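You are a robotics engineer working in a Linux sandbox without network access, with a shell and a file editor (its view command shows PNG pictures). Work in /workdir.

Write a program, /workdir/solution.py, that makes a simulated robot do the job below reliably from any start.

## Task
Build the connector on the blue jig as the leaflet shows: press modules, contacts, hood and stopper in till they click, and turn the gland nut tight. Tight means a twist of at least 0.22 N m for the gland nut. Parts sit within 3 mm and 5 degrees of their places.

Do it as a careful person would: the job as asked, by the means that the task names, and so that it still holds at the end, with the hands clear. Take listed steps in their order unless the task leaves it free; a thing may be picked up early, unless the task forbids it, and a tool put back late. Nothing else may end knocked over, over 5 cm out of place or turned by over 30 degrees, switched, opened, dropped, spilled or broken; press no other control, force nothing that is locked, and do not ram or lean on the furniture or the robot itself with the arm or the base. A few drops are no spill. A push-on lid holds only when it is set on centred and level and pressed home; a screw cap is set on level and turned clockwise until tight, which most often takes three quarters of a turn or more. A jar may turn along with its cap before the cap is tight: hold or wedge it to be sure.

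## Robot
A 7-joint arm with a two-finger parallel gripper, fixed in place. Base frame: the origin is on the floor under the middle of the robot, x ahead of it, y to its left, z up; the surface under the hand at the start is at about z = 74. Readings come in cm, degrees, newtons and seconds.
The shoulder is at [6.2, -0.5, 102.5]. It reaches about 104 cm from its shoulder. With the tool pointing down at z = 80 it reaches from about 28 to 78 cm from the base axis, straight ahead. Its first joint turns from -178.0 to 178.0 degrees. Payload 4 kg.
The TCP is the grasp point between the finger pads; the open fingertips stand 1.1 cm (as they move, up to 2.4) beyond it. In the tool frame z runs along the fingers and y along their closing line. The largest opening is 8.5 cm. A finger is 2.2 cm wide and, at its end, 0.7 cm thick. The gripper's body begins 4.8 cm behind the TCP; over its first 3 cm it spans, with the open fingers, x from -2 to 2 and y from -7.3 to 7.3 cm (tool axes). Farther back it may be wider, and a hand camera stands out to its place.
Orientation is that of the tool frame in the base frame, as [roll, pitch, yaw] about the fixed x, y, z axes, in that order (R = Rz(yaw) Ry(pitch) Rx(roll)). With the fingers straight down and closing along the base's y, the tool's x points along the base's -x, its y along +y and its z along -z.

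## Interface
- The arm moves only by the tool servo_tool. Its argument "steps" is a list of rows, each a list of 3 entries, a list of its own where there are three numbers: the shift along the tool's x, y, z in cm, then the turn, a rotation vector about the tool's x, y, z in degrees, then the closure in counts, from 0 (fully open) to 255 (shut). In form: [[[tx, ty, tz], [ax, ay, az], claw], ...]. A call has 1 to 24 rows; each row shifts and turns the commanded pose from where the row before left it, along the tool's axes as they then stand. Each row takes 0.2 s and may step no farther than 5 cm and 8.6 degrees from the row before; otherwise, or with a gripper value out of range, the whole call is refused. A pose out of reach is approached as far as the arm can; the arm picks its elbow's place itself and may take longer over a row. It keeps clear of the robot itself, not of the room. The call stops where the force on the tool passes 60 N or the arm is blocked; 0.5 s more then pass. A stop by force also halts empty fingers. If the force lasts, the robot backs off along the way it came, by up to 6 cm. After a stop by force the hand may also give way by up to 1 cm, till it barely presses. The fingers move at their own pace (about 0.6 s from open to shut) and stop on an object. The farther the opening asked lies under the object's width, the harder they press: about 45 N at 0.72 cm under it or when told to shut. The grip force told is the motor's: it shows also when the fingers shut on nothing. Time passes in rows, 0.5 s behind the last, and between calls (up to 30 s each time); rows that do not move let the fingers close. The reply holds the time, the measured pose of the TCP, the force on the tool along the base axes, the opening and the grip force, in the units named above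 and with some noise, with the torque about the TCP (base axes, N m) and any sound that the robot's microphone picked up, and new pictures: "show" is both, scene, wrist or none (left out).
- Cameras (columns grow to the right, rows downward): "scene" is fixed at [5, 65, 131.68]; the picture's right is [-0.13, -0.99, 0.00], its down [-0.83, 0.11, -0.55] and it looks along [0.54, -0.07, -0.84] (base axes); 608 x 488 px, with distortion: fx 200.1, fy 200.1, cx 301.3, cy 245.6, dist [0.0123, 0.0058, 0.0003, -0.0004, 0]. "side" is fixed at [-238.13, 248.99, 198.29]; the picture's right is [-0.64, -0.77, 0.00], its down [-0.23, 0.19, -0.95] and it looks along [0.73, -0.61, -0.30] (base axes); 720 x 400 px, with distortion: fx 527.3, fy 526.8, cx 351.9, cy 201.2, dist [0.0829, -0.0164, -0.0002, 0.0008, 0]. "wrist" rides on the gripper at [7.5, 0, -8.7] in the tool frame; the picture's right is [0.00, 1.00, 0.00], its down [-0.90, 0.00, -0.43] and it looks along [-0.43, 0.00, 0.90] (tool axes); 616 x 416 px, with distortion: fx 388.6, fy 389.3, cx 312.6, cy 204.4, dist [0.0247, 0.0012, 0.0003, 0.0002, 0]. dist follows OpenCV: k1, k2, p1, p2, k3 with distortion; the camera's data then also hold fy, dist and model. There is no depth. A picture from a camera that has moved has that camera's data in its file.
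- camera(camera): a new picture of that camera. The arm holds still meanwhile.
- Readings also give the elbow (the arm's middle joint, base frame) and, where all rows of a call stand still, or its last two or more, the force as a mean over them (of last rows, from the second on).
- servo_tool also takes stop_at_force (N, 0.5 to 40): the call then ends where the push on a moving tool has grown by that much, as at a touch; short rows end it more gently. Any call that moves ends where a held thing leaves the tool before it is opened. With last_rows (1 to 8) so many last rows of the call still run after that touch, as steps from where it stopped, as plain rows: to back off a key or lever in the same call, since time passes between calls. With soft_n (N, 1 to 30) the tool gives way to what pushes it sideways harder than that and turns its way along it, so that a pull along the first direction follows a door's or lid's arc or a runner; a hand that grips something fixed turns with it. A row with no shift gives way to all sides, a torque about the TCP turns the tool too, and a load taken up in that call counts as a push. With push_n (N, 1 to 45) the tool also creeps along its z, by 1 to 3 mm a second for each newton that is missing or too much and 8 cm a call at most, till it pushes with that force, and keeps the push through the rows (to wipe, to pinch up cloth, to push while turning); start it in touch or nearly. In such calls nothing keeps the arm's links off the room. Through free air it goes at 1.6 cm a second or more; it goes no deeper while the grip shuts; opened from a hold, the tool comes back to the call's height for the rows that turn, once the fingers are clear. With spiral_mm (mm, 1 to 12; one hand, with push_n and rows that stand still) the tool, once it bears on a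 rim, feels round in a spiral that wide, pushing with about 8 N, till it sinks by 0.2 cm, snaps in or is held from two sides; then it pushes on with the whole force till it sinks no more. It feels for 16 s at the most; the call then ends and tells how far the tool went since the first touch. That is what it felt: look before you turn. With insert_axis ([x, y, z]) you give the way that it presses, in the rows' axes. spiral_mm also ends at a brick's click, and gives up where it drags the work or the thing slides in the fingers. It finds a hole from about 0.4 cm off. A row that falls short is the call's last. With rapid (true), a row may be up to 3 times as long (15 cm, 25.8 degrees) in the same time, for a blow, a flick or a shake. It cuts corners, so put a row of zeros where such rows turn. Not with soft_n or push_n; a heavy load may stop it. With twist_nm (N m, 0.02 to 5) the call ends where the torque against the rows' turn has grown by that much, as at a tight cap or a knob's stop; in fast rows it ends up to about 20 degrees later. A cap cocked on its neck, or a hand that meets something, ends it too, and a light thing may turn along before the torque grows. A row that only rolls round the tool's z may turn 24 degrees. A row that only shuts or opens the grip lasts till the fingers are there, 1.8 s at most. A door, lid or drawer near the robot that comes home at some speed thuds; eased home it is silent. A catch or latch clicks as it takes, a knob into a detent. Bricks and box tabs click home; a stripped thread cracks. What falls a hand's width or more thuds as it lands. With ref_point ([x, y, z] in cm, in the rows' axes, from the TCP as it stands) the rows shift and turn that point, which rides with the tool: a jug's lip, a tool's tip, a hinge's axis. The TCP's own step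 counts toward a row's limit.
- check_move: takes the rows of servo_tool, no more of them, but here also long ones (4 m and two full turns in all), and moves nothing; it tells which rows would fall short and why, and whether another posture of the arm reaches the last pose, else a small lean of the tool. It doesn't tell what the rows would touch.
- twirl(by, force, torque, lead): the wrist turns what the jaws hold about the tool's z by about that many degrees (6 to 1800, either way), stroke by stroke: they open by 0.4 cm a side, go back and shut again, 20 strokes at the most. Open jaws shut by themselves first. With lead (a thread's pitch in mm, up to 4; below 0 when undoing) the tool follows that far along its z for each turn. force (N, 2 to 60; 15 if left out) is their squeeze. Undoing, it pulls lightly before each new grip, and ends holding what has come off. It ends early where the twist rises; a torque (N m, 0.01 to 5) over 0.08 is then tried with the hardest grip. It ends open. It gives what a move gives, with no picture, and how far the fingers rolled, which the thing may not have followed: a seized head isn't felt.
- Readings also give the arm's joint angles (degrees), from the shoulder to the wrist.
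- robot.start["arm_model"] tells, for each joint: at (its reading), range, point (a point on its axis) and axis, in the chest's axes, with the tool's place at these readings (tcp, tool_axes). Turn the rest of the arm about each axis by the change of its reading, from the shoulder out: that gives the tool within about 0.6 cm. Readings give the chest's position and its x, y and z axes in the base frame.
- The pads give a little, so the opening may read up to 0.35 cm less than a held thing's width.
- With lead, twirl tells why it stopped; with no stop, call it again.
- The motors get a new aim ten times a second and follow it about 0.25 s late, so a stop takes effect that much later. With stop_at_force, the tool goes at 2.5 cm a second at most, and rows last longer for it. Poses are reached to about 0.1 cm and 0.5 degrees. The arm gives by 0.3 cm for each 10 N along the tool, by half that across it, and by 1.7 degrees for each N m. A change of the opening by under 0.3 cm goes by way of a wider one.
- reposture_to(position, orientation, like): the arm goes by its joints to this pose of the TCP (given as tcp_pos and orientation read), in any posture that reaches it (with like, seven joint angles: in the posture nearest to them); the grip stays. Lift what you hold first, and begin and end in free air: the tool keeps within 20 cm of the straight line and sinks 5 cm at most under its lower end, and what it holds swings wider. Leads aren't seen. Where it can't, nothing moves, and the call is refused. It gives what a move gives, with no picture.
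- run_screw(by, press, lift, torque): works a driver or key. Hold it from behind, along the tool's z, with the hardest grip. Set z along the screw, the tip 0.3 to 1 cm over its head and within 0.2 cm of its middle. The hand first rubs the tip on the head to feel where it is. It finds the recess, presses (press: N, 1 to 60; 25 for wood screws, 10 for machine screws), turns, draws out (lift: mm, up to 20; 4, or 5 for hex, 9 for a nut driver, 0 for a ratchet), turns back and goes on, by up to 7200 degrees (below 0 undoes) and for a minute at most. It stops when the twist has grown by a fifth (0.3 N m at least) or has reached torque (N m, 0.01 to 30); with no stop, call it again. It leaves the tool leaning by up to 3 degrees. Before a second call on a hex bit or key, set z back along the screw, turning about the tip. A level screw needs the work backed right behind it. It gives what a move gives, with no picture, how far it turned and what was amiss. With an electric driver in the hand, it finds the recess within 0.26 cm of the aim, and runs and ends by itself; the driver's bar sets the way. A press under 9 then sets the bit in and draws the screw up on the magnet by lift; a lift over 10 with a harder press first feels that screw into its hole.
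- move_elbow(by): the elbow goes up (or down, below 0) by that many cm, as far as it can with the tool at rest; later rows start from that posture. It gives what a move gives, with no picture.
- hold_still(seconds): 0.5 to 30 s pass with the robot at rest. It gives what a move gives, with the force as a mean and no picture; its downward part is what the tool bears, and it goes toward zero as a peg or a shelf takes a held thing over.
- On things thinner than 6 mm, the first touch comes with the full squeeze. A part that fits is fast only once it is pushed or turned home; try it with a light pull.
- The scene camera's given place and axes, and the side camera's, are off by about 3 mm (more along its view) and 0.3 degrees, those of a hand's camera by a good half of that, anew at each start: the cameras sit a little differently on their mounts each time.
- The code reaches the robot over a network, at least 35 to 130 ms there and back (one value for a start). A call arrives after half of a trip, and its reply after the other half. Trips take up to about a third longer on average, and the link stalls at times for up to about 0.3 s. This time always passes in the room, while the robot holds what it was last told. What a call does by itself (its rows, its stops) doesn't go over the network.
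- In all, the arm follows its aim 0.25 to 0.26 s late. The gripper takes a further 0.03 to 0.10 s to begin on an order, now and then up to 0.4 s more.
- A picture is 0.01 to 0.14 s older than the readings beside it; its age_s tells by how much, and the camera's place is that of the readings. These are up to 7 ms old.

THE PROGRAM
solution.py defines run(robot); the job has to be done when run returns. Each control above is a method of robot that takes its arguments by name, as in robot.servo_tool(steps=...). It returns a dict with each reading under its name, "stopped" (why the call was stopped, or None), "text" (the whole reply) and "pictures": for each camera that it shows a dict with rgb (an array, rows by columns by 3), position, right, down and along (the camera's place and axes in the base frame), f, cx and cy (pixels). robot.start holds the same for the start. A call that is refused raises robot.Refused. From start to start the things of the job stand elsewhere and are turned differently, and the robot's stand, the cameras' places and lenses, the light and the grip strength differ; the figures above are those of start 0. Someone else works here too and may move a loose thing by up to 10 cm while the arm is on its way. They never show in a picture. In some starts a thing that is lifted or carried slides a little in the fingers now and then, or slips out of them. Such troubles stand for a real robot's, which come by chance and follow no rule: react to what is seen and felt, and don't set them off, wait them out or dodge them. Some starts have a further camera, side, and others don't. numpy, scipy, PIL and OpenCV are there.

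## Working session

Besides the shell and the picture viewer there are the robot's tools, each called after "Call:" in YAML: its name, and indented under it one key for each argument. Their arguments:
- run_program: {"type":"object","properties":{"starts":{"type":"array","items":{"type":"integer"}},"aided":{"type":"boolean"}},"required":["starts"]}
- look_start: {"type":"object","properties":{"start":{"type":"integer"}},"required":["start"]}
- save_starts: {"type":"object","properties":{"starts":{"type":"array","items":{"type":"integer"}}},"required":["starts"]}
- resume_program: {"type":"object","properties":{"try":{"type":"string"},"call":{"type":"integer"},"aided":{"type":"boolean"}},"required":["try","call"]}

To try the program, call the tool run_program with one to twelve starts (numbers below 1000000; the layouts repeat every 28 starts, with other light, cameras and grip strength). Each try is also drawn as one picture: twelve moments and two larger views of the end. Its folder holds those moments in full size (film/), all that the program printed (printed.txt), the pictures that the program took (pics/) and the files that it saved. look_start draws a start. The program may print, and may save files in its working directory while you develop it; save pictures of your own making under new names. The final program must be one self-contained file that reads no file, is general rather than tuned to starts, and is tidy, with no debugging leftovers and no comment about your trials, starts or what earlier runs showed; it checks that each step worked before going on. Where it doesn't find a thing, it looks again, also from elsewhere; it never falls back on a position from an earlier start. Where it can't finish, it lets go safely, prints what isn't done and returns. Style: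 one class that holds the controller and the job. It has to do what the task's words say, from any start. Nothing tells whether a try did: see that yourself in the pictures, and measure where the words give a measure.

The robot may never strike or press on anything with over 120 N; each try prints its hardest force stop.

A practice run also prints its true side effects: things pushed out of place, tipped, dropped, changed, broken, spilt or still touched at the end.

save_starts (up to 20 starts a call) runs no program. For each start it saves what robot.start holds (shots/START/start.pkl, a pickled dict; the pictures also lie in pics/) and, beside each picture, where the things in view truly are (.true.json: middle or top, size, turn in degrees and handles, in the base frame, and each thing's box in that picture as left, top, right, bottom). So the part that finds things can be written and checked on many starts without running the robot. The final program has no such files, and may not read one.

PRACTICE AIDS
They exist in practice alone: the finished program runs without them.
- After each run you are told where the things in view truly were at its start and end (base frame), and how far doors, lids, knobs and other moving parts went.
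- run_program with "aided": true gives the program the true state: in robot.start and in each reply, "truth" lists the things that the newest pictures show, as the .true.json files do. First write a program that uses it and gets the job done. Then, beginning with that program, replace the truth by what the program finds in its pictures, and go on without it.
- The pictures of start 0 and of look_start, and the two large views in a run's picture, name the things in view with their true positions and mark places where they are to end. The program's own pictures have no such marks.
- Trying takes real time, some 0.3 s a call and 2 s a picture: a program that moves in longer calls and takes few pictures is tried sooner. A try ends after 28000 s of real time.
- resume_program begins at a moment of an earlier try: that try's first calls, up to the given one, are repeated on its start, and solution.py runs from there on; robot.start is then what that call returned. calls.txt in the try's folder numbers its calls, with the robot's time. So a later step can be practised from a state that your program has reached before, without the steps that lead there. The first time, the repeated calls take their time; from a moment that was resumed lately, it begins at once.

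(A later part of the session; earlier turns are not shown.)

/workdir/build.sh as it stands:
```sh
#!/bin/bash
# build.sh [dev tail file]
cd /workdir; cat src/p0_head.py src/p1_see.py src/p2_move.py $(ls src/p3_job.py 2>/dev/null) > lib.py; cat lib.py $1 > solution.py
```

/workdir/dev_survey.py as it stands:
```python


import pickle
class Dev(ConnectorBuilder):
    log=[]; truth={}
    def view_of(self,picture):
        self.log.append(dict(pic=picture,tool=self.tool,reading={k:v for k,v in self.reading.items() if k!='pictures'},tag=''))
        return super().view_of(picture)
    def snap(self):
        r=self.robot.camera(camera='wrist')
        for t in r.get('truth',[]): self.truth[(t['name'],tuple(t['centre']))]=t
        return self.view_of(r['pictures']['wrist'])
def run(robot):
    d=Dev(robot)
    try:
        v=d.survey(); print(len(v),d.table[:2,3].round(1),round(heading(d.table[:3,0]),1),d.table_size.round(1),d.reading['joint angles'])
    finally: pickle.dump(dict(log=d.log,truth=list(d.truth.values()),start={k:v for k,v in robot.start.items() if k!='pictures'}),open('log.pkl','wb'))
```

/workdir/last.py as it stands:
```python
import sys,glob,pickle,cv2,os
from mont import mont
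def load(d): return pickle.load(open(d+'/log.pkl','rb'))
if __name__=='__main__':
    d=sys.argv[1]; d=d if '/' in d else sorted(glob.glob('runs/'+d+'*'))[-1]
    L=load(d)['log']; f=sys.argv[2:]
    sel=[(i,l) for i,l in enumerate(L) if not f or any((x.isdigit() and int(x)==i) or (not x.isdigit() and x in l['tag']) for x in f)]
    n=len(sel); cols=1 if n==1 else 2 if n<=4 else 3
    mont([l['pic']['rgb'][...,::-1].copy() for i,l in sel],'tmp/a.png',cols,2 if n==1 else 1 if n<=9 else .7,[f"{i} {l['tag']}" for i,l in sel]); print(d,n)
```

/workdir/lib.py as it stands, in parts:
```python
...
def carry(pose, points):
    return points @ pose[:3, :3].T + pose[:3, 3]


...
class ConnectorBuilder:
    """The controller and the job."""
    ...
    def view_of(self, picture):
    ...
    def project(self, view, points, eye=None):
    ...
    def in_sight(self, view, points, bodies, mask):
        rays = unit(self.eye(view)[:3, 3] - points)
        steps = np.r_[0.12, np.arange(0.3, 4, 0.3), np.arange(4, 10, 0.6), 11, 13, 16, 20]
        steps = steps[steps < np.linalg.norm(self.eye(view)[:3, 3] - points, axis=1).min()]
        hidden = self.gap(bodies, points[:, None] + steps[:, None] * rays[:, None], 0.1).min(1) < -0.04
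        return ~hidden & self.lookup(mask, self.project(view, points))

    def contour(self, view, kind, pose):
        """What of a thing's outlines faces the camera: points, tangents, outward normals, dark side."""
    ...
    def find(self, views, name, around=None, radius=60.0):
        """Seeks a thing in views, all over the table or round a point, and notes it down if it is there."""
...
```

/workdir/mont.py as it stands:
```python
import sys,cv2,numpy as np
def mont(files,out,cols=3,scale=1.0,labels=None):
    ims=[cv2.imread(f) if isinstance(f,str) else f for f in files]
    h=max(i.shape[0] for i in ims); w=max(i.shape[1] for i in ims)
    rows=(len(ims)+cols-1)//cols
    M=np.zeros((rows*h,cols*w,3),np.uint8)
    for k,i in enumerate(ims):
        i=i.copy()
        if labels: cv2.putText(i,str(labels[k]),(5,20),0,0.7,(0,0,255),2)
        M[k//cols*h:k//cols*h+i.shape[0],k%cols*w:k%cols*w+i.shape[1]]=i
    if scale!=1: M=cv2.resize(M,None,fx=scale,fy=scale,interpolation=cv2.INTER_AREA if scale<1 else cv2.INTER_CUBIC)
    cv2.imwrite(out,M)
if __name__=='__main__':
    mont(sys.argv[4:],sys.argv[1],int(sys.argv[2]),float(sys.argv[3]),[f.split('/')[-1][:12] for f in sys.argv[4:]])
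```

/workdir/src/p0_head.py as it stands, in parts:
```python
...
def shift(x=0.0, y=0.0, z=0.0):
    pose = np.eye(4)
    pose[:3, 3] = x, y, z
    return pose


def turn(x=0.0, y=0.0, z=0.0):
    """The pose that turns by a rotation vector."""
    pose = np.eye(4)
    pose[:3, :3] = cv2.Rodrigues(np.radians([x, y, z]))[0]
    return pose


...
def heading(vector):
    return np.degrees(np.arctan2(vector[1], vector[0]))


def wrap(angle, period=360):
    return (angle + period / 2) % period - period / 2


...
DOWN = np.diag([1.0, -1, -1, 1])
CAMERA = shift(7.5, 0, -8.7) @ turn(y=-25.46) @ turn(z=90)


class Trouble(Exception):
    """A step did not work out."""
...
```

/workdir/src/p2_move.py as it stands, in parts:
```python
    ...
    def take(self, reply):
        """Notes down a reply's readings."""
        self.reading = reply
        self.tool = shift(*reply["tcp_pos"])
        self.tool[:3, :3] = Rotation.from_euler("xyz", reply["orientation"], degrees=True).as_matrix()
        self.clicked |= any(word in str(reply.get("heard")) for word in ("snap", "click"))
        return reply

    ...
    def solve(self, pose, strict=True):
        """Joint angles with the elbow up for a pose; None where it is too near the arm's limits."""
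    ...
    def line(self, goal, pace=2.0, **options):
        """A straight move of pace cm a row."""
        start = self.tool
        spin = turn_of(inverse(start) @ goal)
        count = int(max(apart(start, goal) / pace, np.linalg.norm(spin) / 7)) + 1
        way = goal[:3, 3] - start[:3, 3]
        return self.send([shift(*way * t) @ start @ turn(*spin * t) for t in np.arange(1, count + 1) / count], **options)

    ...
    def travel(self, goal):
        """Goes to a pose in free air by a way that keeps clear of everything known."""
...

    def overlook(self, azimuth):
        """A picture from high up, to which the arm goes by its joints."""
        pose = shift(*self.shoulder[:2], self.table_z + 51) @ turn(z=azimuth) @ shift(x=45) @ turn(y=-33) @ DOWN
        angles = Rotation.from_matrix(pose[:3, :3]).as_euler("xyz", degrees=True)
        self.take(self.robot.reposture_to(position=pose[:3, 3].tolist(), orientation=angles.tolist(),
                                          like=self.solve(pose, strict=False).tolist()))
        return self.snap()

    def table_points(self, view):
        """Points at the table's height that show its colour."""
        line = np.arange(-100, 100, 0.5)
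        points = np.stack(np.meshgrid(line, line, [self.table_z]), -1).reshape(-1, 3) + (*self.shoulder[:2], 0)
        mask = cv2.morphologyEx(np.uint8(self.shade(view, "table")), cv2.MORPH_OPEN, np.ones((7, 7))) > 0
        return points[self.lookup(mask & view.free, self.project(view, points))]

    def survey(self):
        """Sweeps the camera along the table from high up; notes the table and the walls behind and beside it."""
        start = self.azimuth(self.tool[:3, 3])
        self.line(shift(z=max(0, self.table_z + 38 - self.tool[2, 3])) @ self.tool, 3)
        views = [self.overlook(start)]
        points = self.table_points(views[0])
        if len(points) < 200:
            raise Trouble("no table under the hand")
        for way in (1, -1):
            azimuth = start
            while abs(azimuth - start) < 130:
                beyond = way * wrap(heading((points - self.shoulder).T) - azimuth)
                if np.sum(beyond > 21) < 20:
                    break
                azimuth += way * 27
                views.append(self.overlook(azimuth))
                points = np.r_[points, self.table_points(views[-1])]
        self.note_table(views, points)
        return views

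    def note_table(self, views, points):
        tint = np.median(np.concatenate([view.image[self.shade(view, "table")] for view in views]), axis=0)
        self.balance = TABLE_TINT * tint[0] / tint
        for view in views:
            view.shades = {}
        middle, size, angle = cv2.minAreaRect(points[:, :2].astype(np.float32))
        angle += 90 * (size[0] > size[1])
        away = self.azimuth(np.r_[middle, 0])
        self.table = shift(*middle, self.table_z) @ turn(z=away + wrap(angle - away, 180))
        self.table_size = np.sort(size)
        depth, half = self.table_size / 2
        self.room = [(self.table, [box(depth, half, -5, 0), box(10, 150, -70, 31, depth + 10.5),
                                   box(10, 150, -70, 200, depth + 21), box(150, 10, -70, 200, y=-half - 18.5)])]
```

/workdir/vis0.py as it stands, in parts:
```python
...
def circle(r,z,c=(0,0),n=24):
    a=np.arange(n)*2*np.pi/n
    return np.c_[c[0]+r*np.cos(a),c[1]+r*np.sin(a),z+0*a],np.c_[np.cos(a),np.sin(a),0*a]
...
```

View /workdir/tmp/a.png

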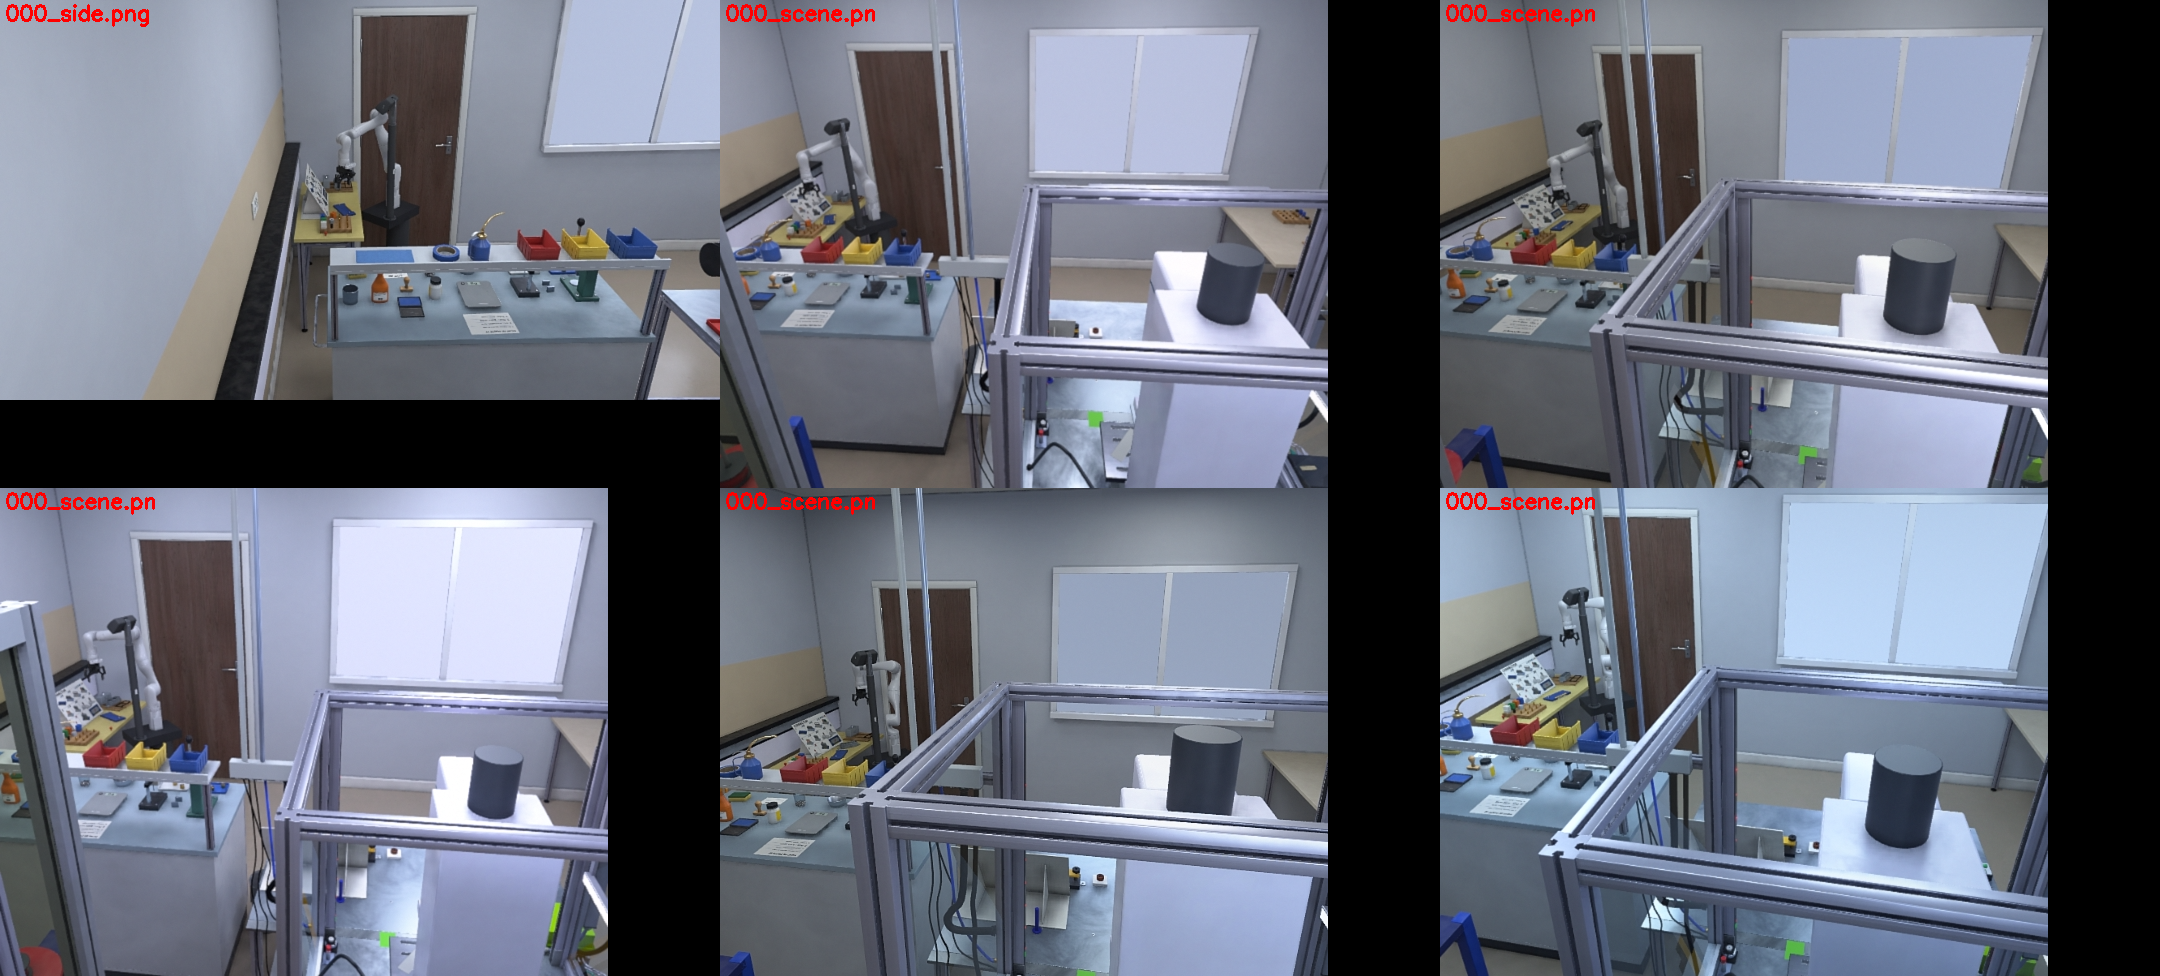

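```bash
cd /workdir; python - <<'E'
import pickle,cv2,numpy as np
from mont import mont
ims=[];lab=[]
for k,c in [(1,'side'),(0,'side'),(10,'scene'),(14,'scene'),(13,'scene'),(15,'scene')]:
    s=pickle.load(open(f'shots/{k}/start.pkl','rb')); p=s['pictures'][c]
    R=np.c_[p['right'],p['down'],p['along']]; 
    def pr(P):
        return cv2.projectPoints(np.array(P,float).reshape(-1,3),cv2.Rodrigues(R.T)[0],-R.T@np.array(p['position']),np.array([[p['f'],0,p['cx']],[0,p.get('fy',p['f']),p['cy']],[0,0,1]]),np.array(p['dist']))[0].reshape(-1,2)
    c0=pr([5,10,125])[0]; S=4; h=75
    M=np.array([[S,0,-(c0[0]-h)*S],[0,S,-(c0[1]-h)*S]])
    im=cv2.warpAffine(p['rgb'][...,::-1].copy(),M,(2*h*S,2*h*S),flags=cv2.INTER_CUBIC)
    for P,col in [([[-2,22,z] for z in range(90,171,10)],(0,255,0)),([[6,0,z] for z in range(90,171,10)],(0,0,255))]:
        for q in pr(P): cv2.circle(im,tuple(np.int32(M@np.r_[q,1])),3,col,-1)
    ims.append(im); lab.append(f"{k} {np.round(p['position'])}")
mont(ims,'tmp/a.png',3,1,lab)
E
```

```text
(no output)
```

View /workdir/tmp/a.png

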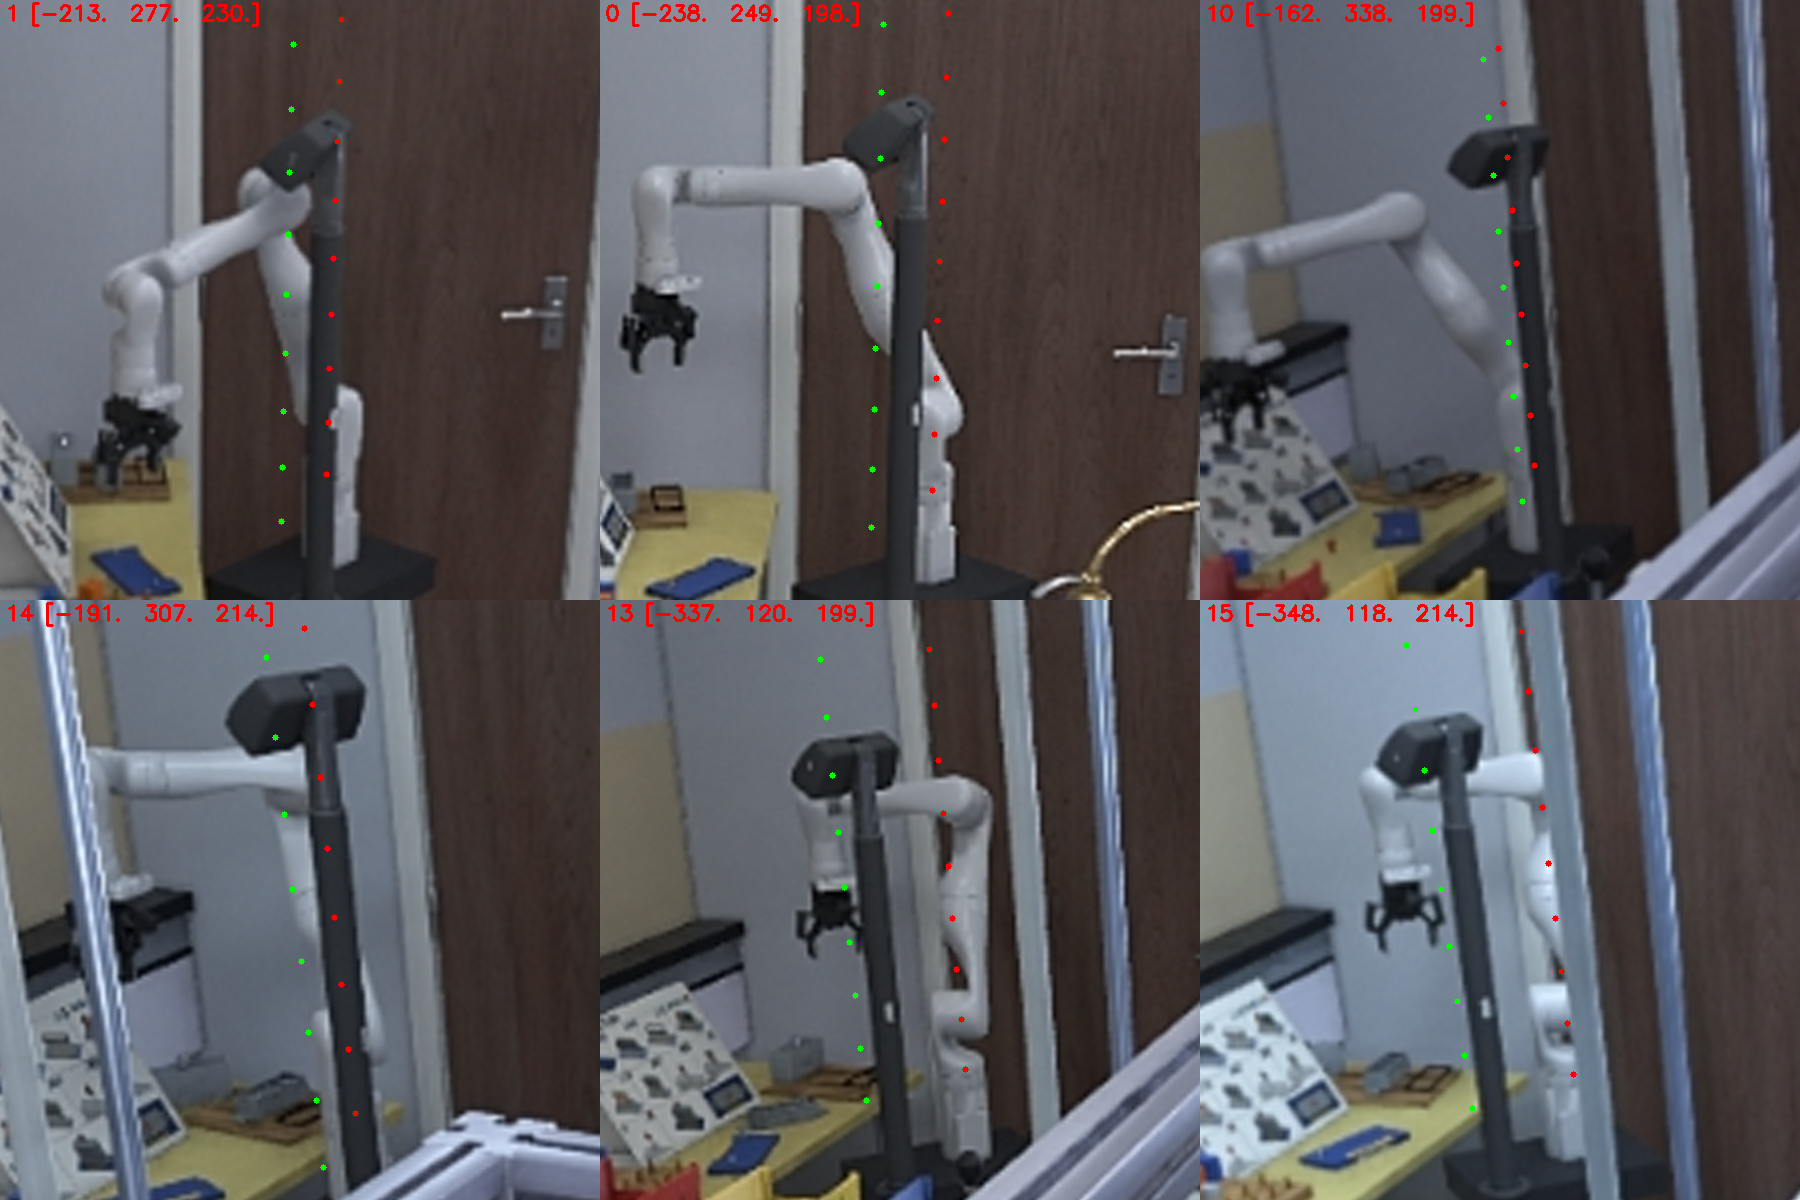

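```bash
cd /workdir
python - <<'E'
s=open('src/p2_move.py').read()
old=s[s.index("    def overlook"):s.index("    def table_points")]
new='''    def overlook(self, azimuth):
        """A picture from high up, to which the arm goes by its joints."""
        pose = shift(*self.shoulder[:2], self.table_z + 45) @ turn(z=azimuth) @ shift(x=47) @ turn(y=-38) @ DOWN
        angles = Rotation.from_matrix(pose[:3, :3]).as_euler("xyz", degrees=True)
        try:
            self.take(self.robot.reposture_to(position=pose[:3, 3].tolist(), orientation=angles.tolist(),
                                              like=self.solve(pose, strict=False).tolist()))
        except self.robot.Refused:
            self.travel(pose)
        return self.snap()

'''
s=s.replace(old,new)
old=s[s.index("        start = self.azimuth(self.tool[:3, 3])"):s.index("    def note_table")]
new='''        start = min(self.azimuth(self.tool[:3, 3]), MAST_AZIMUTH)
        self.line(shift(z=max(0, self.table_z + 36 - self.tool[2, 3])) @ self.tool, 3)
        views = [self.overlook(start)]
        points = self.table_points(views[0])
        if len(points) < 200:
            raise Trouble("no table under the hand")
        for way, limit in ((1, MAST_AZIMUTH), (-1, -120)):
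            azimuth = start
            while way * (limit - azimuth) > 6:
                beyond = way * wrap(heading((points - self.shoulder).T) - azimuth)
                if np.sum(beyond > 19) < 20:
                    break
                azimuth += way * min(25, abs(limit - azimuth))
                views.append(self.overlook(azimuth))
                points = np.r_[points, self.table_points(views[-1])]
        self.note_table(views, points)
        return views

'''
s=s.replace(old,new)
open('src/p2_move.py','w').write(s)
s=open('src/p0_head.py').read()
s=s.replace("CAMERA = shift(7.5, 0, -8.7) @ turn(y=-25.46) @ turn(z=90)\n","CAMERA = shift(7.5, 0, -8.7) @ turn(y=-25.46) @ turn(z=90)\nMAST_AZIMUTH = 84.0  # farther left, a raised arm meets the robot's own mast\n")
open('src/p0_head.py','w').write(s)
E
./build.sh dev_survey.py
```

```text
(no output)
```

Call:
run_program:
  starts: [1,2,5,8,16,22,23,24,27]
  aided: true

```text
start 1: the program ran to its end; ended at 15 s after 11 calls; force stops 0; side effects: none; picture: runs/018_start1/film.png
truly, at the start (base frame, cm): connector jig middle [25.8, 29.8, 75.4], turned -22.0 degrees; connector housing middle [60.7, 1.2, 78.1], turned -43.0 degrees; housing gasket middle [54.9, -5.1, 76.5], turned -43.0 degrees; rubber grommet middle [9.1, 59.0, 78.0], turned -45.0 degrees; orange module middle [18.3, 48.3, 79.0], turned 12.0 degrees; power contact middle [5.4, 55.3, 76.7], turned -45.0 degrees; white module middle [12.7, 62.6, 79.0], turned -45.0 degrees; power contact middle [5.4, 47.9, 76.7], turned -45.0 degrees; power contact middle [9.1, 51.6, 76.7], turned -45.0 degrees; blue module middle [20.9, 55.8, 79.0], turned -135.0 degrees; power contact middle [9.1, 44.3, 76.7], turned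 -45.0 degrees; power contact middle [12.7, 47.9, 76.7], turned -45.0 degrees; green module middle [16.4, 59.0, 79.0], turned -45.0 degrees; power contact middle [12.7, 40.6, 76.7], turned -45.0 degrees; power contact middle [16.4, 44.3, 76.7], turned -45.0 degrees; connector hood middle [66.6, 7.5, 80.2], turned -43.0 degrees
truly, at the end (base frame, cm): connector jig middle [25.8, 29.8, 75.4], turned -22.0 degrees; connector housing middle [60.7, 1.2, 78.1], turned -43.0 degrees; housing gasket middle [54.9, -5.1, 76.5], turned -43.0 degrees; orange module middle [18.3, 48.3, 79.0], turned 12.0 degrees; white module middle [12.7, 62.6, 79.0], turned -45.0 degrees; blue module middle [20.9, 55.8, 79.0], turned -135.0 degrees; green module middle [16.4, 59.0, 79.0], turned -45.0 degrees; connector hood middle [66.6, 7.5, 80.2], turned -43.0 degrees; gland nut middle [14.6, 53.5, 78.0], turned -45.0 degrees
5 [39.1 31.7] 44.7 [ 45.4 100.5] [-17.4, -5.0, 2.3, 97.0, -0.2, 49.8, 0.3]

start 2: the program ran to its end; ended at 22 s after 11 calls; force stops 0; side effects: none; picture: runs/018_start2/film.png
truly, at the start (base frame, cm): connector jig middle [30.6, 32.9, 75.4], turned 18.0 degrees; connector housing middle [72.2, 8.5, 78.1], turned -36.0 degrees; housing gasket middle [67.2, 1.6, 76.5], turned -36.0 degrees; orange module middle [29.0, 65.6, 79.0], turned -89.0 degrees; white module middle [25.0, 69.8, 79.0], turned -49.0 degrees; blue module middle [35.3, 58.1, 79.0], turned -49.0 degrees; green module middle [28.4, 55.5, 79.0], turned -135.0 degrees; connector hood middle [77.3, 15.5, 80.2], turned -36.0 degrees; gland nut middle [26.2, 60.5, 78.0], turned -49.0 degrees; connector shell rest middle [72.2, 8.5, 75.1], turned -36.0 degrees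; connector leaflet middle [54.4, 40.2, 87.3], turned -45.0 degrees
truly, at the end (base frame, cm): connector jig middle [30.6, 32.9, 75.4], turned 18.0 degrees; connector housing middle [72.2, 8.5, 78.1], turned -36.0 degrees; housing gasket middle [67.2, 1.6, 76.5], turned -36.0 degrees; orange module middle [29.0, 65.6, 79.0], turned -89.0 degrees; white module middle [25.0, 69.8, 79.0], turned -49.0 degrees; blue module middle [35.3, 58.1, 79.0], turned -49.0 degrees; green module middle [28.4, 55.5, 79.0], turned -135.0 degrees; connector hood middle [77.3, 15.5, 80.2], turned -36.0 degrees; gland nut middle [26.2, 60.5, 78.0], turned -49.0 degrees
5 [46.1 31.9] 45.0 [ 45.3 100.8] [-13.8, -4.8, 1.4, 96.7, -0.7, 50.1, 1.1]

start 5: the program ran to its end; ended at 13 s after 9 calls; force stops 0; side effects: none; picture: runs/018_start5/film.png
truly, at the start (base frame, cm): connector jig middle [33.1, 40.3, 75.4], turned -44.0 degrees; connector housing middle [70.3, 20.3, 78.1], turned -32.0 degrees; housing gasket middle [65.7, 13.0, 76.5], turned -32.0 degrees; rubber grommet middle [9.6, 71.4, 78.0], turned -41.0 degrees; orange module middle [20.9, 68.4, 79.0], turned -41.0 degrees; power contact middle [2.8, 63.6, 76.7], turned -41.0 degrees; power contact middle [6.2, 67.5, 76.7], turned -41.0 degrees; white module middle [13.0, 75.3, 79.0], turned -41.0 degrees; power contact middle [6.7, 60.2, 76.7], turned -41.0 degrees; power contact middle [10.1, 64.1, 76.7], turned -41.0 degrees; blue module middle [19.1, 62.2, 79.0], turned 51.0 degrees; power contact middle [10.6, 56.7, 76.7], turned -41.0 degrees; power contact middle [14.0, 60.6, 76.7], turned -41.0 degrees; green module middle [17.0, 71.9, 79.0], turned -41.0 degrees; power contact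 middle [14.5, 53.3, 76.7], turned -41.0 degrees; power contact middle [17.9, 57.2, 76.7], turned -41.0 degrees
truly, at the end (base frame, cm): connector jig middle [33.1, 40.3, 75.4], turned -44.0 degrees; connector housing middle [70.3, 20.3, 78.1], turned -32.0 degrees; housing gasket middle [65.7, 13.0, 76.5], turned -32.0 degrees; orange module middle [20.9, 68.4, 79.0], turned -41.0 degrees; white module middle [13.0, 75.3, 79.0], turned -41.0 degrees; blue module middle [19.1, 62.2, 79.0], turned 51.0 degrees; green module middle [17.0, 71.9, 79.0], turned -41.0 degrees; connector hood middle [83.7, 31.0, 78.5], turned -51.0 degrees; gland nut middle [15.5, 66.3, 78.0], turned -41.0 degrees
4 [42.  42.5] 45.0 [45.3 99.7] [12.7, -4.9, 3.9, 96.9, -0.2, 50.0, 0.4]

start 8: the program ran to its end; ended at 18 s after 11 calls; force stops 0; side effects: none; picture: runs/018_start8/film.png
truly, at the start (base frame, cm): connector jig middle [45.5, 24.7, 75.4], turned -147.0 degrees; connector housing middle [66.4, 7.7, 78.1], turned -38.0 degrees; housing gasket middle [61.1, 1.0, 76.5], turned -38.0 degrees; orange module middle [24.6, 61.6, 79.0], turned -43.0 degrees; white module middle [17.0, 68.7, 79.0], turned -43.0 degrees; blue module middle [25.9, 55.8, 79.0], turned -140.0 degrees; green module middle [20.8, 65.1, 79.0], turned -43.0 degrees; connector hood middle [75.7, 20.2, 78.0], turned -46.0 degrees; gland nut middle [19.1, 59.6, 78.0], turned -43.0 degrees; gland stopper middle [27.9, 38.5, 75.3], turned 35.0 degrees; connector leaflet middle [54.4, 47.3, 87.3], turned -45.0 degrees; connector parts block middle [17.3, 57.7, 75.6], turned -43.0 degrees; connector shell rest middle [66.4, 7.7, 75.1], turned -38.0 degrees
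truly, at the end (base frame, cm): connector jig middle [45.5, 24.7, 75.4], turned -147.0 degrees; connector housing middle [66.4, 7.7, 78.1], turned -38.0 degrees; housing gasket middle [61.1, 1.0, 76.5], turned -38.0 degrees; orange module middle [24.6, 61.6, 79.0], turned -43.0 degrees; white module middle [17.0, 68.7, 79.0], turned -43.0 degrees; blue module middle [25.9, 55.8, 79.0], turned -140.0 degrees; green module middle [20.8, 65.1, 79.0], turned -43.0 degrees; connector hood middle [75.7, 20.2, 78.0], turned -46.0 degrees; gland nut middle [19.1, 59.6, 78.0], turned -43.0 degrees
5 [45.9 39.1] 45.2 [ 45.  100.2] [-3.9, -4.7, 2.1, 96.4, 0.1, 50.5, 0.0]

start 16: the program ran to its end; ended at 18 s after 11 calls; force stops 0; side effects: none; picture: runs/018_start16/film.png
truly, at the start (base frame, cm): connector jig middle [40.2, 20.1, 75.4], turned -69.0 degrees; connector housing middle [63.7, 6.1, 78.1], turned -35.0 degrees; housing gasket middle [58.7, -0.9, 76.5], turned -35.0 degrees; rubber grommet middle [12.1, 66.3, 78.0], turned -41.0 degrees; orange module middle [23.4, 63.5, 79.0], turned -41.0 degrees; power contact middle [5.4, 58.4, 76.7], turned -41.0 degrees; power contact middle [8.8, 62.4, 76.7], turned -41.0 degrees; white module middle [15.5, 70.3, 79.0], turned -41.0 degrees; power contact middle [9.3, 55.1, 76.7], turned -41.0 degrees; power contact middle [12.7, 59.0, 76.7], turned -41.0 degrees; blue module middle [27.4, 60.1, 79.0], turned -41.0 degrees; power contact middle [13.3, 51.7, 76.7], turned -41.0 degrees; power contact middle [16.7, 55.6, 76.7], turned -41.0 degrees; green module middle [19.5, 66.9, 79.0], turned -41.0 degrees; connector hood middle [79.1, 13.5, 78.6], turned -83.0 degrees; gland nut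 middle [18.1, 61.3, 78.0], turned -41.0 degrees
truly, at the end (base frame, cm): connector jig middle [40.2, 20.1, 75.4], turned -69.0 degrees; connector housing middle [63.7, 6.1, 78.1], turned -35.0 degrees; housing gasket middle [58.7, -0.9, 76.5], turned -35.0 degrees; rubber grommet middle [12.1, 66.3, 78.0], turned -41.0 degrees; orange module middle [23.4, 63.5, 79.0], turned -41.0 degrees; power contact middle [5.4, 58.4, 76.7], turned -41.0 degrees; power contact middle [8.8, 62.4, 76.7], turned -41.0 degrees; white module middle [15.5, 70.3, 79.0], turned -41.0 degrees; power contact middle [9.3, 55.1, 76.7], turned -41.0 degrees; power contact middle [12.7, 59.0, 76.7], turned -41.0 degrees; blue module middle [27.4, 60.1, 79.0], turned -41.0 degrees; power contact middle [13.3, 51.7, 76.7], turned -41.0 degrees; power contact middle [16.7, 55.6, 76.7], turned -41.0 degrees; green module middle [19.5, 66.9, 79.0], turned -41.0 degrees; connector hood middle [79.1, 13.5, 78.6], turned -83.0 degrees; gland nut middle [18.1, 61.3, 78.0], turned -41.0 degrees
5 [38.6 31.6] 45.0 [44.9 99.7] [-1.6, -4.7, 1.0, 96.4, -0.1, 50.4, 0.4]

start 22: the program ran to its end; ended at 19 s after 11 calls; force stops 0; side effects: none; picture: runs/018_start22/film.png
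truly, at the start (base frame, cm): connector jig middle [45.7, 13.9, 75.4], turned 85.0 degrees; connector housing middle [44.4, -24.9, 78.1], turned -82.0 degrees; housing gasket middle [35.9, -26.1, 76.5], turned -82.0 degrees; orange module middle [52.5, 43.0, 79.0], turned -82.0 degrees; white module middle [52.5, 54.5, 79.0], turned -79.0 degrees; blue module middle [55.5, 39.1, 79.0], turned -79.0 degrees; green module middle [53.5, 49.4, 79.0], turned -79.0 degrees; connector hood middle [42.4, -6.1, 78.0], turned 16.0 degrees; gland nut middle [47.5, 48.3, 78.0], turned -180.0 degrees; connector leaflet middle [61.9, 10.0, 87.3], turned -90.0 degrees; connector shell rest middle [44.4, -24.9, 75.1], turned -82.0 degrees
truly, at the end (base frame, cm): connector jig middle [45.7, 13.9, 75.4], turned 85.0 degrees; connector housing middle [44.4, -24.9, 78.1], turned -82.0 degrees; housing gasket middle [35.9, -26.1, 76.5], turned -82.0 degrees; orange module middle [52.5, 43.0, 79.0], turned -82.0 degrees; white module middle [52.5, 54.5, 79.0], turned -79.0 degrees; blue module middle [55.5, 39.1, 79.0], turned -79.0 degrees; green module middle [53.5, 49.4, 79.0], turned -79.0 degrees; connector hood middle [42.4, -6.1, 78.0], turned 16.0 degrees; gland nut middle [47.5, 48.3, 78.0], turned -180.0 degrees
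5 [50.5 10. ] -0.0 [ 45. 101.] [-47.9, -4.8, 2.7, 96.7, -0.2, 50.1, 0.2]

start 23: the program ran to its end; ended at 16 s after 11 calls; force stops 0; side effects: none; picture: runs/018_start23/film.png
truly, at the start (base frame, cm): connector jig middle [40.4, 22.1, 75.4], turned -148.0 degrees; connector housing middle [63.9, 7.4, 78.1], turned -37.0 degrees; housing gasket middle [58.8, 0.5, 76.5], turned -37.0 degrees; orange module middle [29.0, 66.3, 79.0], turned -54.0 degrees; power contact middle [10.3, 65.4, 76.7], turned -54.0 degrees; white module middle [22.8, 74.6, 79.0], turned -54.0 degrees; power contact middle [13.4, 61.2, 76.7], turned -54.0 degrees; power contact middle [17.6, 64.3, 76.7], turned -54.0 degrees; blue module middle [32.1, 62.1, 79.0], turned -54.0 degrees; power contact middle [16.5, 57.0, 76.7], turned -54.0 degrees; power contact middle [20.6, 60.1, 76.7], turned -54.0 degrees; green module middle [25.9, 70.5, 79.0], turned -54.0 degrees; power contact middle [19.5, 52.8, 76.7], turned -54.0 degrees; power contact middle [23.7, 55.9, 76.7], turned -54.0 degrees; connector hood middle [78.4, 15.4, 78.0], turned 144.0 degrees; gland nut middle [23.3, 65.3, 78.0], turned -54.0 degrees
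truly, at the end (base frame, cm): connector jig middle [40.4, 22.1, 75.4], turned -148.0 degrees; connector housing middle [63.9, 7.4, 78.1], turned -37.0 degrees; housing gasket middle [58.8, 0.5, 76.5], turned -37.0 degrees; orange module middle [29.0, 66.3, 79.0], turned -54.0 degrees; white module middle [22.8, 74.6, 79.0], turned -54.0 degrees; blue module middle [32.1, 62.1, 79.0], turned -54.0 degrees; green module middle [25.9, 70.5, 79.0], turned -54.0 degrees; connector hood middle [78.4, 15.4, 78.0], turned 144.0 degrees; gland nut middle [23.3, 65.3, 78.0], turned -54.0 degrees
5 [42.5 35.5] 45.0 [ 45.3 100.4] [0.7, -4.7, 2.8, 96.5, -0.1, 50.4, 0.2]

start 24: the program ran to its end; ended at 23 s after 13 calls; force stops 0; side effects: none; picture: runs/018_start24/film.png
truly, at the start (base frame, cm): connector jig middle [37.5, -6.8, 75.4], turned 57.0 degrees; connector housing middle [45.5, -37.5, 78.1], turned -90.0 degrees; housing gasket middle [36.9, -37.5, 76.5], turned -90.0 degrees; rubber grommet middle [49.7, 36.1, 78.0], turned -91.0 degrees; orange module middle [54.8, 25.7, 79.0], turned -91.0 degrees; power contact middle [39.3, 36.2, 76.7], turned -91.0 degrees; power contact middle [44.5, 36.2, 76.7], turned -91.0 degrees; white module middle [54.9, 36.1, 79.0], turned -91.0 degrees; power contact middle [39.2, 31.0, 76.7], turned -91.0 degrees; power contact middle [44.4, 31.0, 76.7], turned -91.0 degrees; blue module middle [51.2, 20.1, 79.0], turned 9.0 degrees; power contact middle [39.2, 25.8, 76.7], turned -91.0 degrees; power contact middle [44.4, 25.8, 76.7], turned -91.0 degrees; green module middle [54.8, 30.9, 79.0], turned -91.0 degrees; power contact middle [39.1, 20.6, 76.7], turned -91.0 degrees; power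 contact middle [44.3, 20.6, 76.7], turned -91.0 degrees
truly, at the end (base frame, cm): connector jig middle [37.5, -6.8, 75.4], turned 57.0 degrees; connector housing middle [45.5, -37.5, 78.1], turned -90.0 degrees; housing gasket middle [36.9, -37.5, 76.5], turned -90.0 degrees; rubber grommet middle [49.7, 36.1, 78.0], turned -91.0 degrees; orange module middle [54.8, 25.7, 79.0], turned -91.0 degrees; power contact middle [39.3, 36.2, 76.7], turned -91.0 degrees; power contact middle [44.5, 36.2, 76.7], turned -91.0 degrees; white module middle [54.9, 36.1, 79.0], turned -91.0 degrees; power contact middle [39.2, 31.0, 76.7], turned -91.0 degrees; power contact middle [44.4, 31.0, 76.7], turned -91.0 degrees; blue module middle [51.2, 20.1, 79.0], turned 9.0 degrees; power contact middle [39.2, 25.8, 76.7], turned -91.0 degrees; power contact middle [44.4, 25.8, 76.7], turned -91.0 degrees; green module middle [54.8, 30.9, 79.0], turned -91.0 degrees; power contact middle [39.1, 20.6, 76.7], turned -91.0 degrees; power contact middle [44.3, 20.6, 76.7], turned -91.0 degrees
6 [50. -5.] 0.0 [ 45. 100.] [-67.4, -4.6, 0.5, 96.5, -0.2, 50.2, 0.6]

start 27: the program ran to its end; ended at 16 s after 9 calls; force stops 0; side effects: none; picture: runs/018_start27/film.png
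truly, at the start (base frame, cm): connector jig middle [40.5, 37.3, 75.4], turned 141.0 degrees; connector housing middle [74.2, 12.7, 78.1], turned -44.0 degrees; housing gasket middle [68.2, 6.6, 76.5], turned -44.0 degrees; orange module middle [32.7, 63.3, 79.0], turned -41.0 degrees; white module middle [24.8, 70.1, 79.0], turned -41.0 degrees; blue module middle [36.6, 59.9, 79.0], turned -41.0 degrees; green module middle [28.8, 66.7, 79.0], turned -41.0 degrees; connector hood middle [85.8, 24.0, 78.0], turned 134.0 degrees; gland nut middle [27.3, 61.1, 78.0], turned -41.0 degrees; connector shell rest middle [74.2, 12.7, 75.1], turned -44.0 degrees
truly, at the end (base frame, cm): connector jig middle [40.5, 37.3, 75.4], turned 141.0 degrees; connector housing middle [74.2, 12.7, 78.1], turned -44.0 degrees; housing gasket middle [68.2, 6.6, 76.5], turned -44.0 degrees; rubber grommet middle [21.4, 66.2, 78.0], turned -41.0 degrees; orange module middle [32.7, 63.3, 79.0], turned -41.0 degrees; power contact middle [14.6, 58.3, 76.7], turned -41.0 degrees; power contact middle [18.0, 62.3, 76.7], turned -41.0 degrees; white module middle [24.8, 70.1, 79.0], turned -41.0 degrees; power contact middle [18.6, 54.9, 76.7], turned -41.0 degrees; power contact middle [22.0, 58.9, 76.7], turned -41.0 degrees; blue module middle [36.6, 59.9, 79.0], turned -41.0 degrees; power contact middle [22.5, 51.5, 76.7], turned -41.0 degrees; power contact middle [25.9, 55.5, 76.7], turned -41.0 degrees; green module middle [28.8, 66.7, 79.0], turned -41.0 degrees; power contact middle [26.4, 48.1, 76.7], turned -41.0 degrees; power contact middle [29.8, 52.1, 76.7], turned -41.0 degrees
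4 [53.  39.3] 45.0 [ 45.6 100.1] [82.0, -4.7, -2.0, 96.6, 0.2, 50.1, -0.1]
```

```bash
cd /workdir; cat > off.py <<'E'
import pickle,glob,sys,time,importlib,numpy as np,cv2
from lib import *
from mont import mont
class Fake:
    def __init__(s,start): s.start=start
def load(d):
    L=pickle.load(open(d+'/log.pkl','rb')); b=ConnectorBuilder(Fake(L['start'])); return L,b
def mkview(b,l):
    b.tool=l['tool']; b.reading=l['reading']; return b.view_of(l['pic'])
TN={'connector jig':'jig','connector housing':'housing','housing gasket':'gasket','rubber grommet':'grommet','orange module':'orange','white module':'white','blue module':'blue','green module':'green','connector hood':'hood','gland nut':'nut','gland stopper':'stopper','connector leaflet':'leaflet','connector parts block':'block','connector shell rest':'rest','power contact':'contact'}
def truth(L):
    T={}
    for t in L['truth']: T.setdefault(TN.get(t['name'],t['name']),[]).append(t)
    return T
def draw(b,view,things=None,S=2):
    im=cv2.resize(view.picture['rgb'][...,::-1],None,fx=S,fy=S,interpolation=cv2.INTER_CUBIC)
    things=things or b.things
    for n,t in things.items():
        P=b.contour(view,t.kind,t.pose)
        ok=b.in_sight(view,P[0]+.06*P[2],[(x.pose,x.kind.solids) for x in things.values()],view.past_fingers)
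        for q in b.project(view,P[0][ok]): cv2.circle(im,(int(round((q[0]+.5)*S-.5)),int(round((q[1]+.5)*S-.5))),1,(255,0,255),-1)
    return im
def surveyed(d):
    L,b=load(d); V=[mkview(b,l) for l in L['log']]
    b.note_table(V,np.concatenate([b.table_points(v) for v in V])); return L,b,V
def err(b,n,T):
    k=n.split()[0]; t=b.things[n]; 
    if k not in T: return 'noT'
    h=max(p.z1 for p in t.kind.solids)/2; c=carry(t.pose,np.array([0,0,h]))
    tt=min(T[k],key=lambda x:np.linalg.norm(np.array(x['centre'])-c))
    e=c-tt['centre']; y=wrap(heading(t.pose[:3,0])-tt.get('turn',tt.get('turn_deg',0)),t.kind.period or 1)
    if k=='leaflet': e=carry(t.pose,np.array([0,0,0.]))-tt['centre']; return f"{np.hypot(*e[:2]):.1f}/{y:.0f}"
    return f"{np.hypot(*e[:2]):.1f},{e[2]:.1f}/{y:.0f}"
DIRS=sorted(glob.glob('runs/015*')+glob.glob('runs/018*')+['runs/016_start7','runs/016_start10','runs/016_start14'],key=lambda s:int(s.split('start')[1]))
E
cat > t5.py <<'E'
from off import *
for d in DIRS:
    if len(sys.argv)>1 and d.split('start')[1] not in sys.argv[1:]: continue
    L,b,V=surveyed(d); T=truth(L); out=[]
    for n in ['leaflet','jig','block','rest','hood','housing','gasket','orange','blue','green','white','nut','grommet','stopper']:
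        t0=time.time(); ok=b.find(V,n)
        out.append(f"{n}:{err(b,n,T)}({b.things[n].score:.2f},{time.time()-t0:.1f}s)" if ok else f"{n}:NONE({time.time()-t0:.1f}s)")
    print(d,' '.join(out),flush=True)
    mont([draw(b,v) for v in V],'tmp/a.png',3,.55)
E
python - <<'E'
import pickle
print(pickle.load(open('/workdir/runs/015_start6/log.pkl','rb'))['truth'][:2])
E
timeout 500 python t5.py 6
```

```text
[{'name': 'connector jig', 'centre': [37.3, 32.6, 75.4], 'size': [20.0, 9.0, 2.8], 'yaw': -140.0, 'tilt': 0, 'foot_top_z': [74.0, 76.8]}, {'name': 'connector housing', 'centre': [49.9, 15.7, 75.9], 'size': [18.6, 5.4, 3.8], 'yaw': 73.0, 'tilt': 0, 'foot_top_z': [74.0, 77.8]}]
runs/015_start6 leaflet:noT(0.81,16.6s) jig:0.2,0.0/-140(0.85,6.5s) block:noT(0.52,8.9s) rest:noT(0.45,18.9s) hood:0.2,-0.4/83(0.85,98.3s) housing:0.1,-0.5/73(0.86,77.7s) gasket:0.1,0.0/-38(0.89,71.6s) orange:0.1,-0.0/-48(0.74,2.6s) blue:0.1,-0.0/-47(0.89,4.4s) green:0.0,-0.0/-48(0.75,1.9s) white:0.1,-0.0/-48(0.76,15.7s) nut:53.4,-2.7/0(0.68,4.3s) grommet:0.1,0.0/0(0.66,1.6s) stopper:NONE(1.2s)
```

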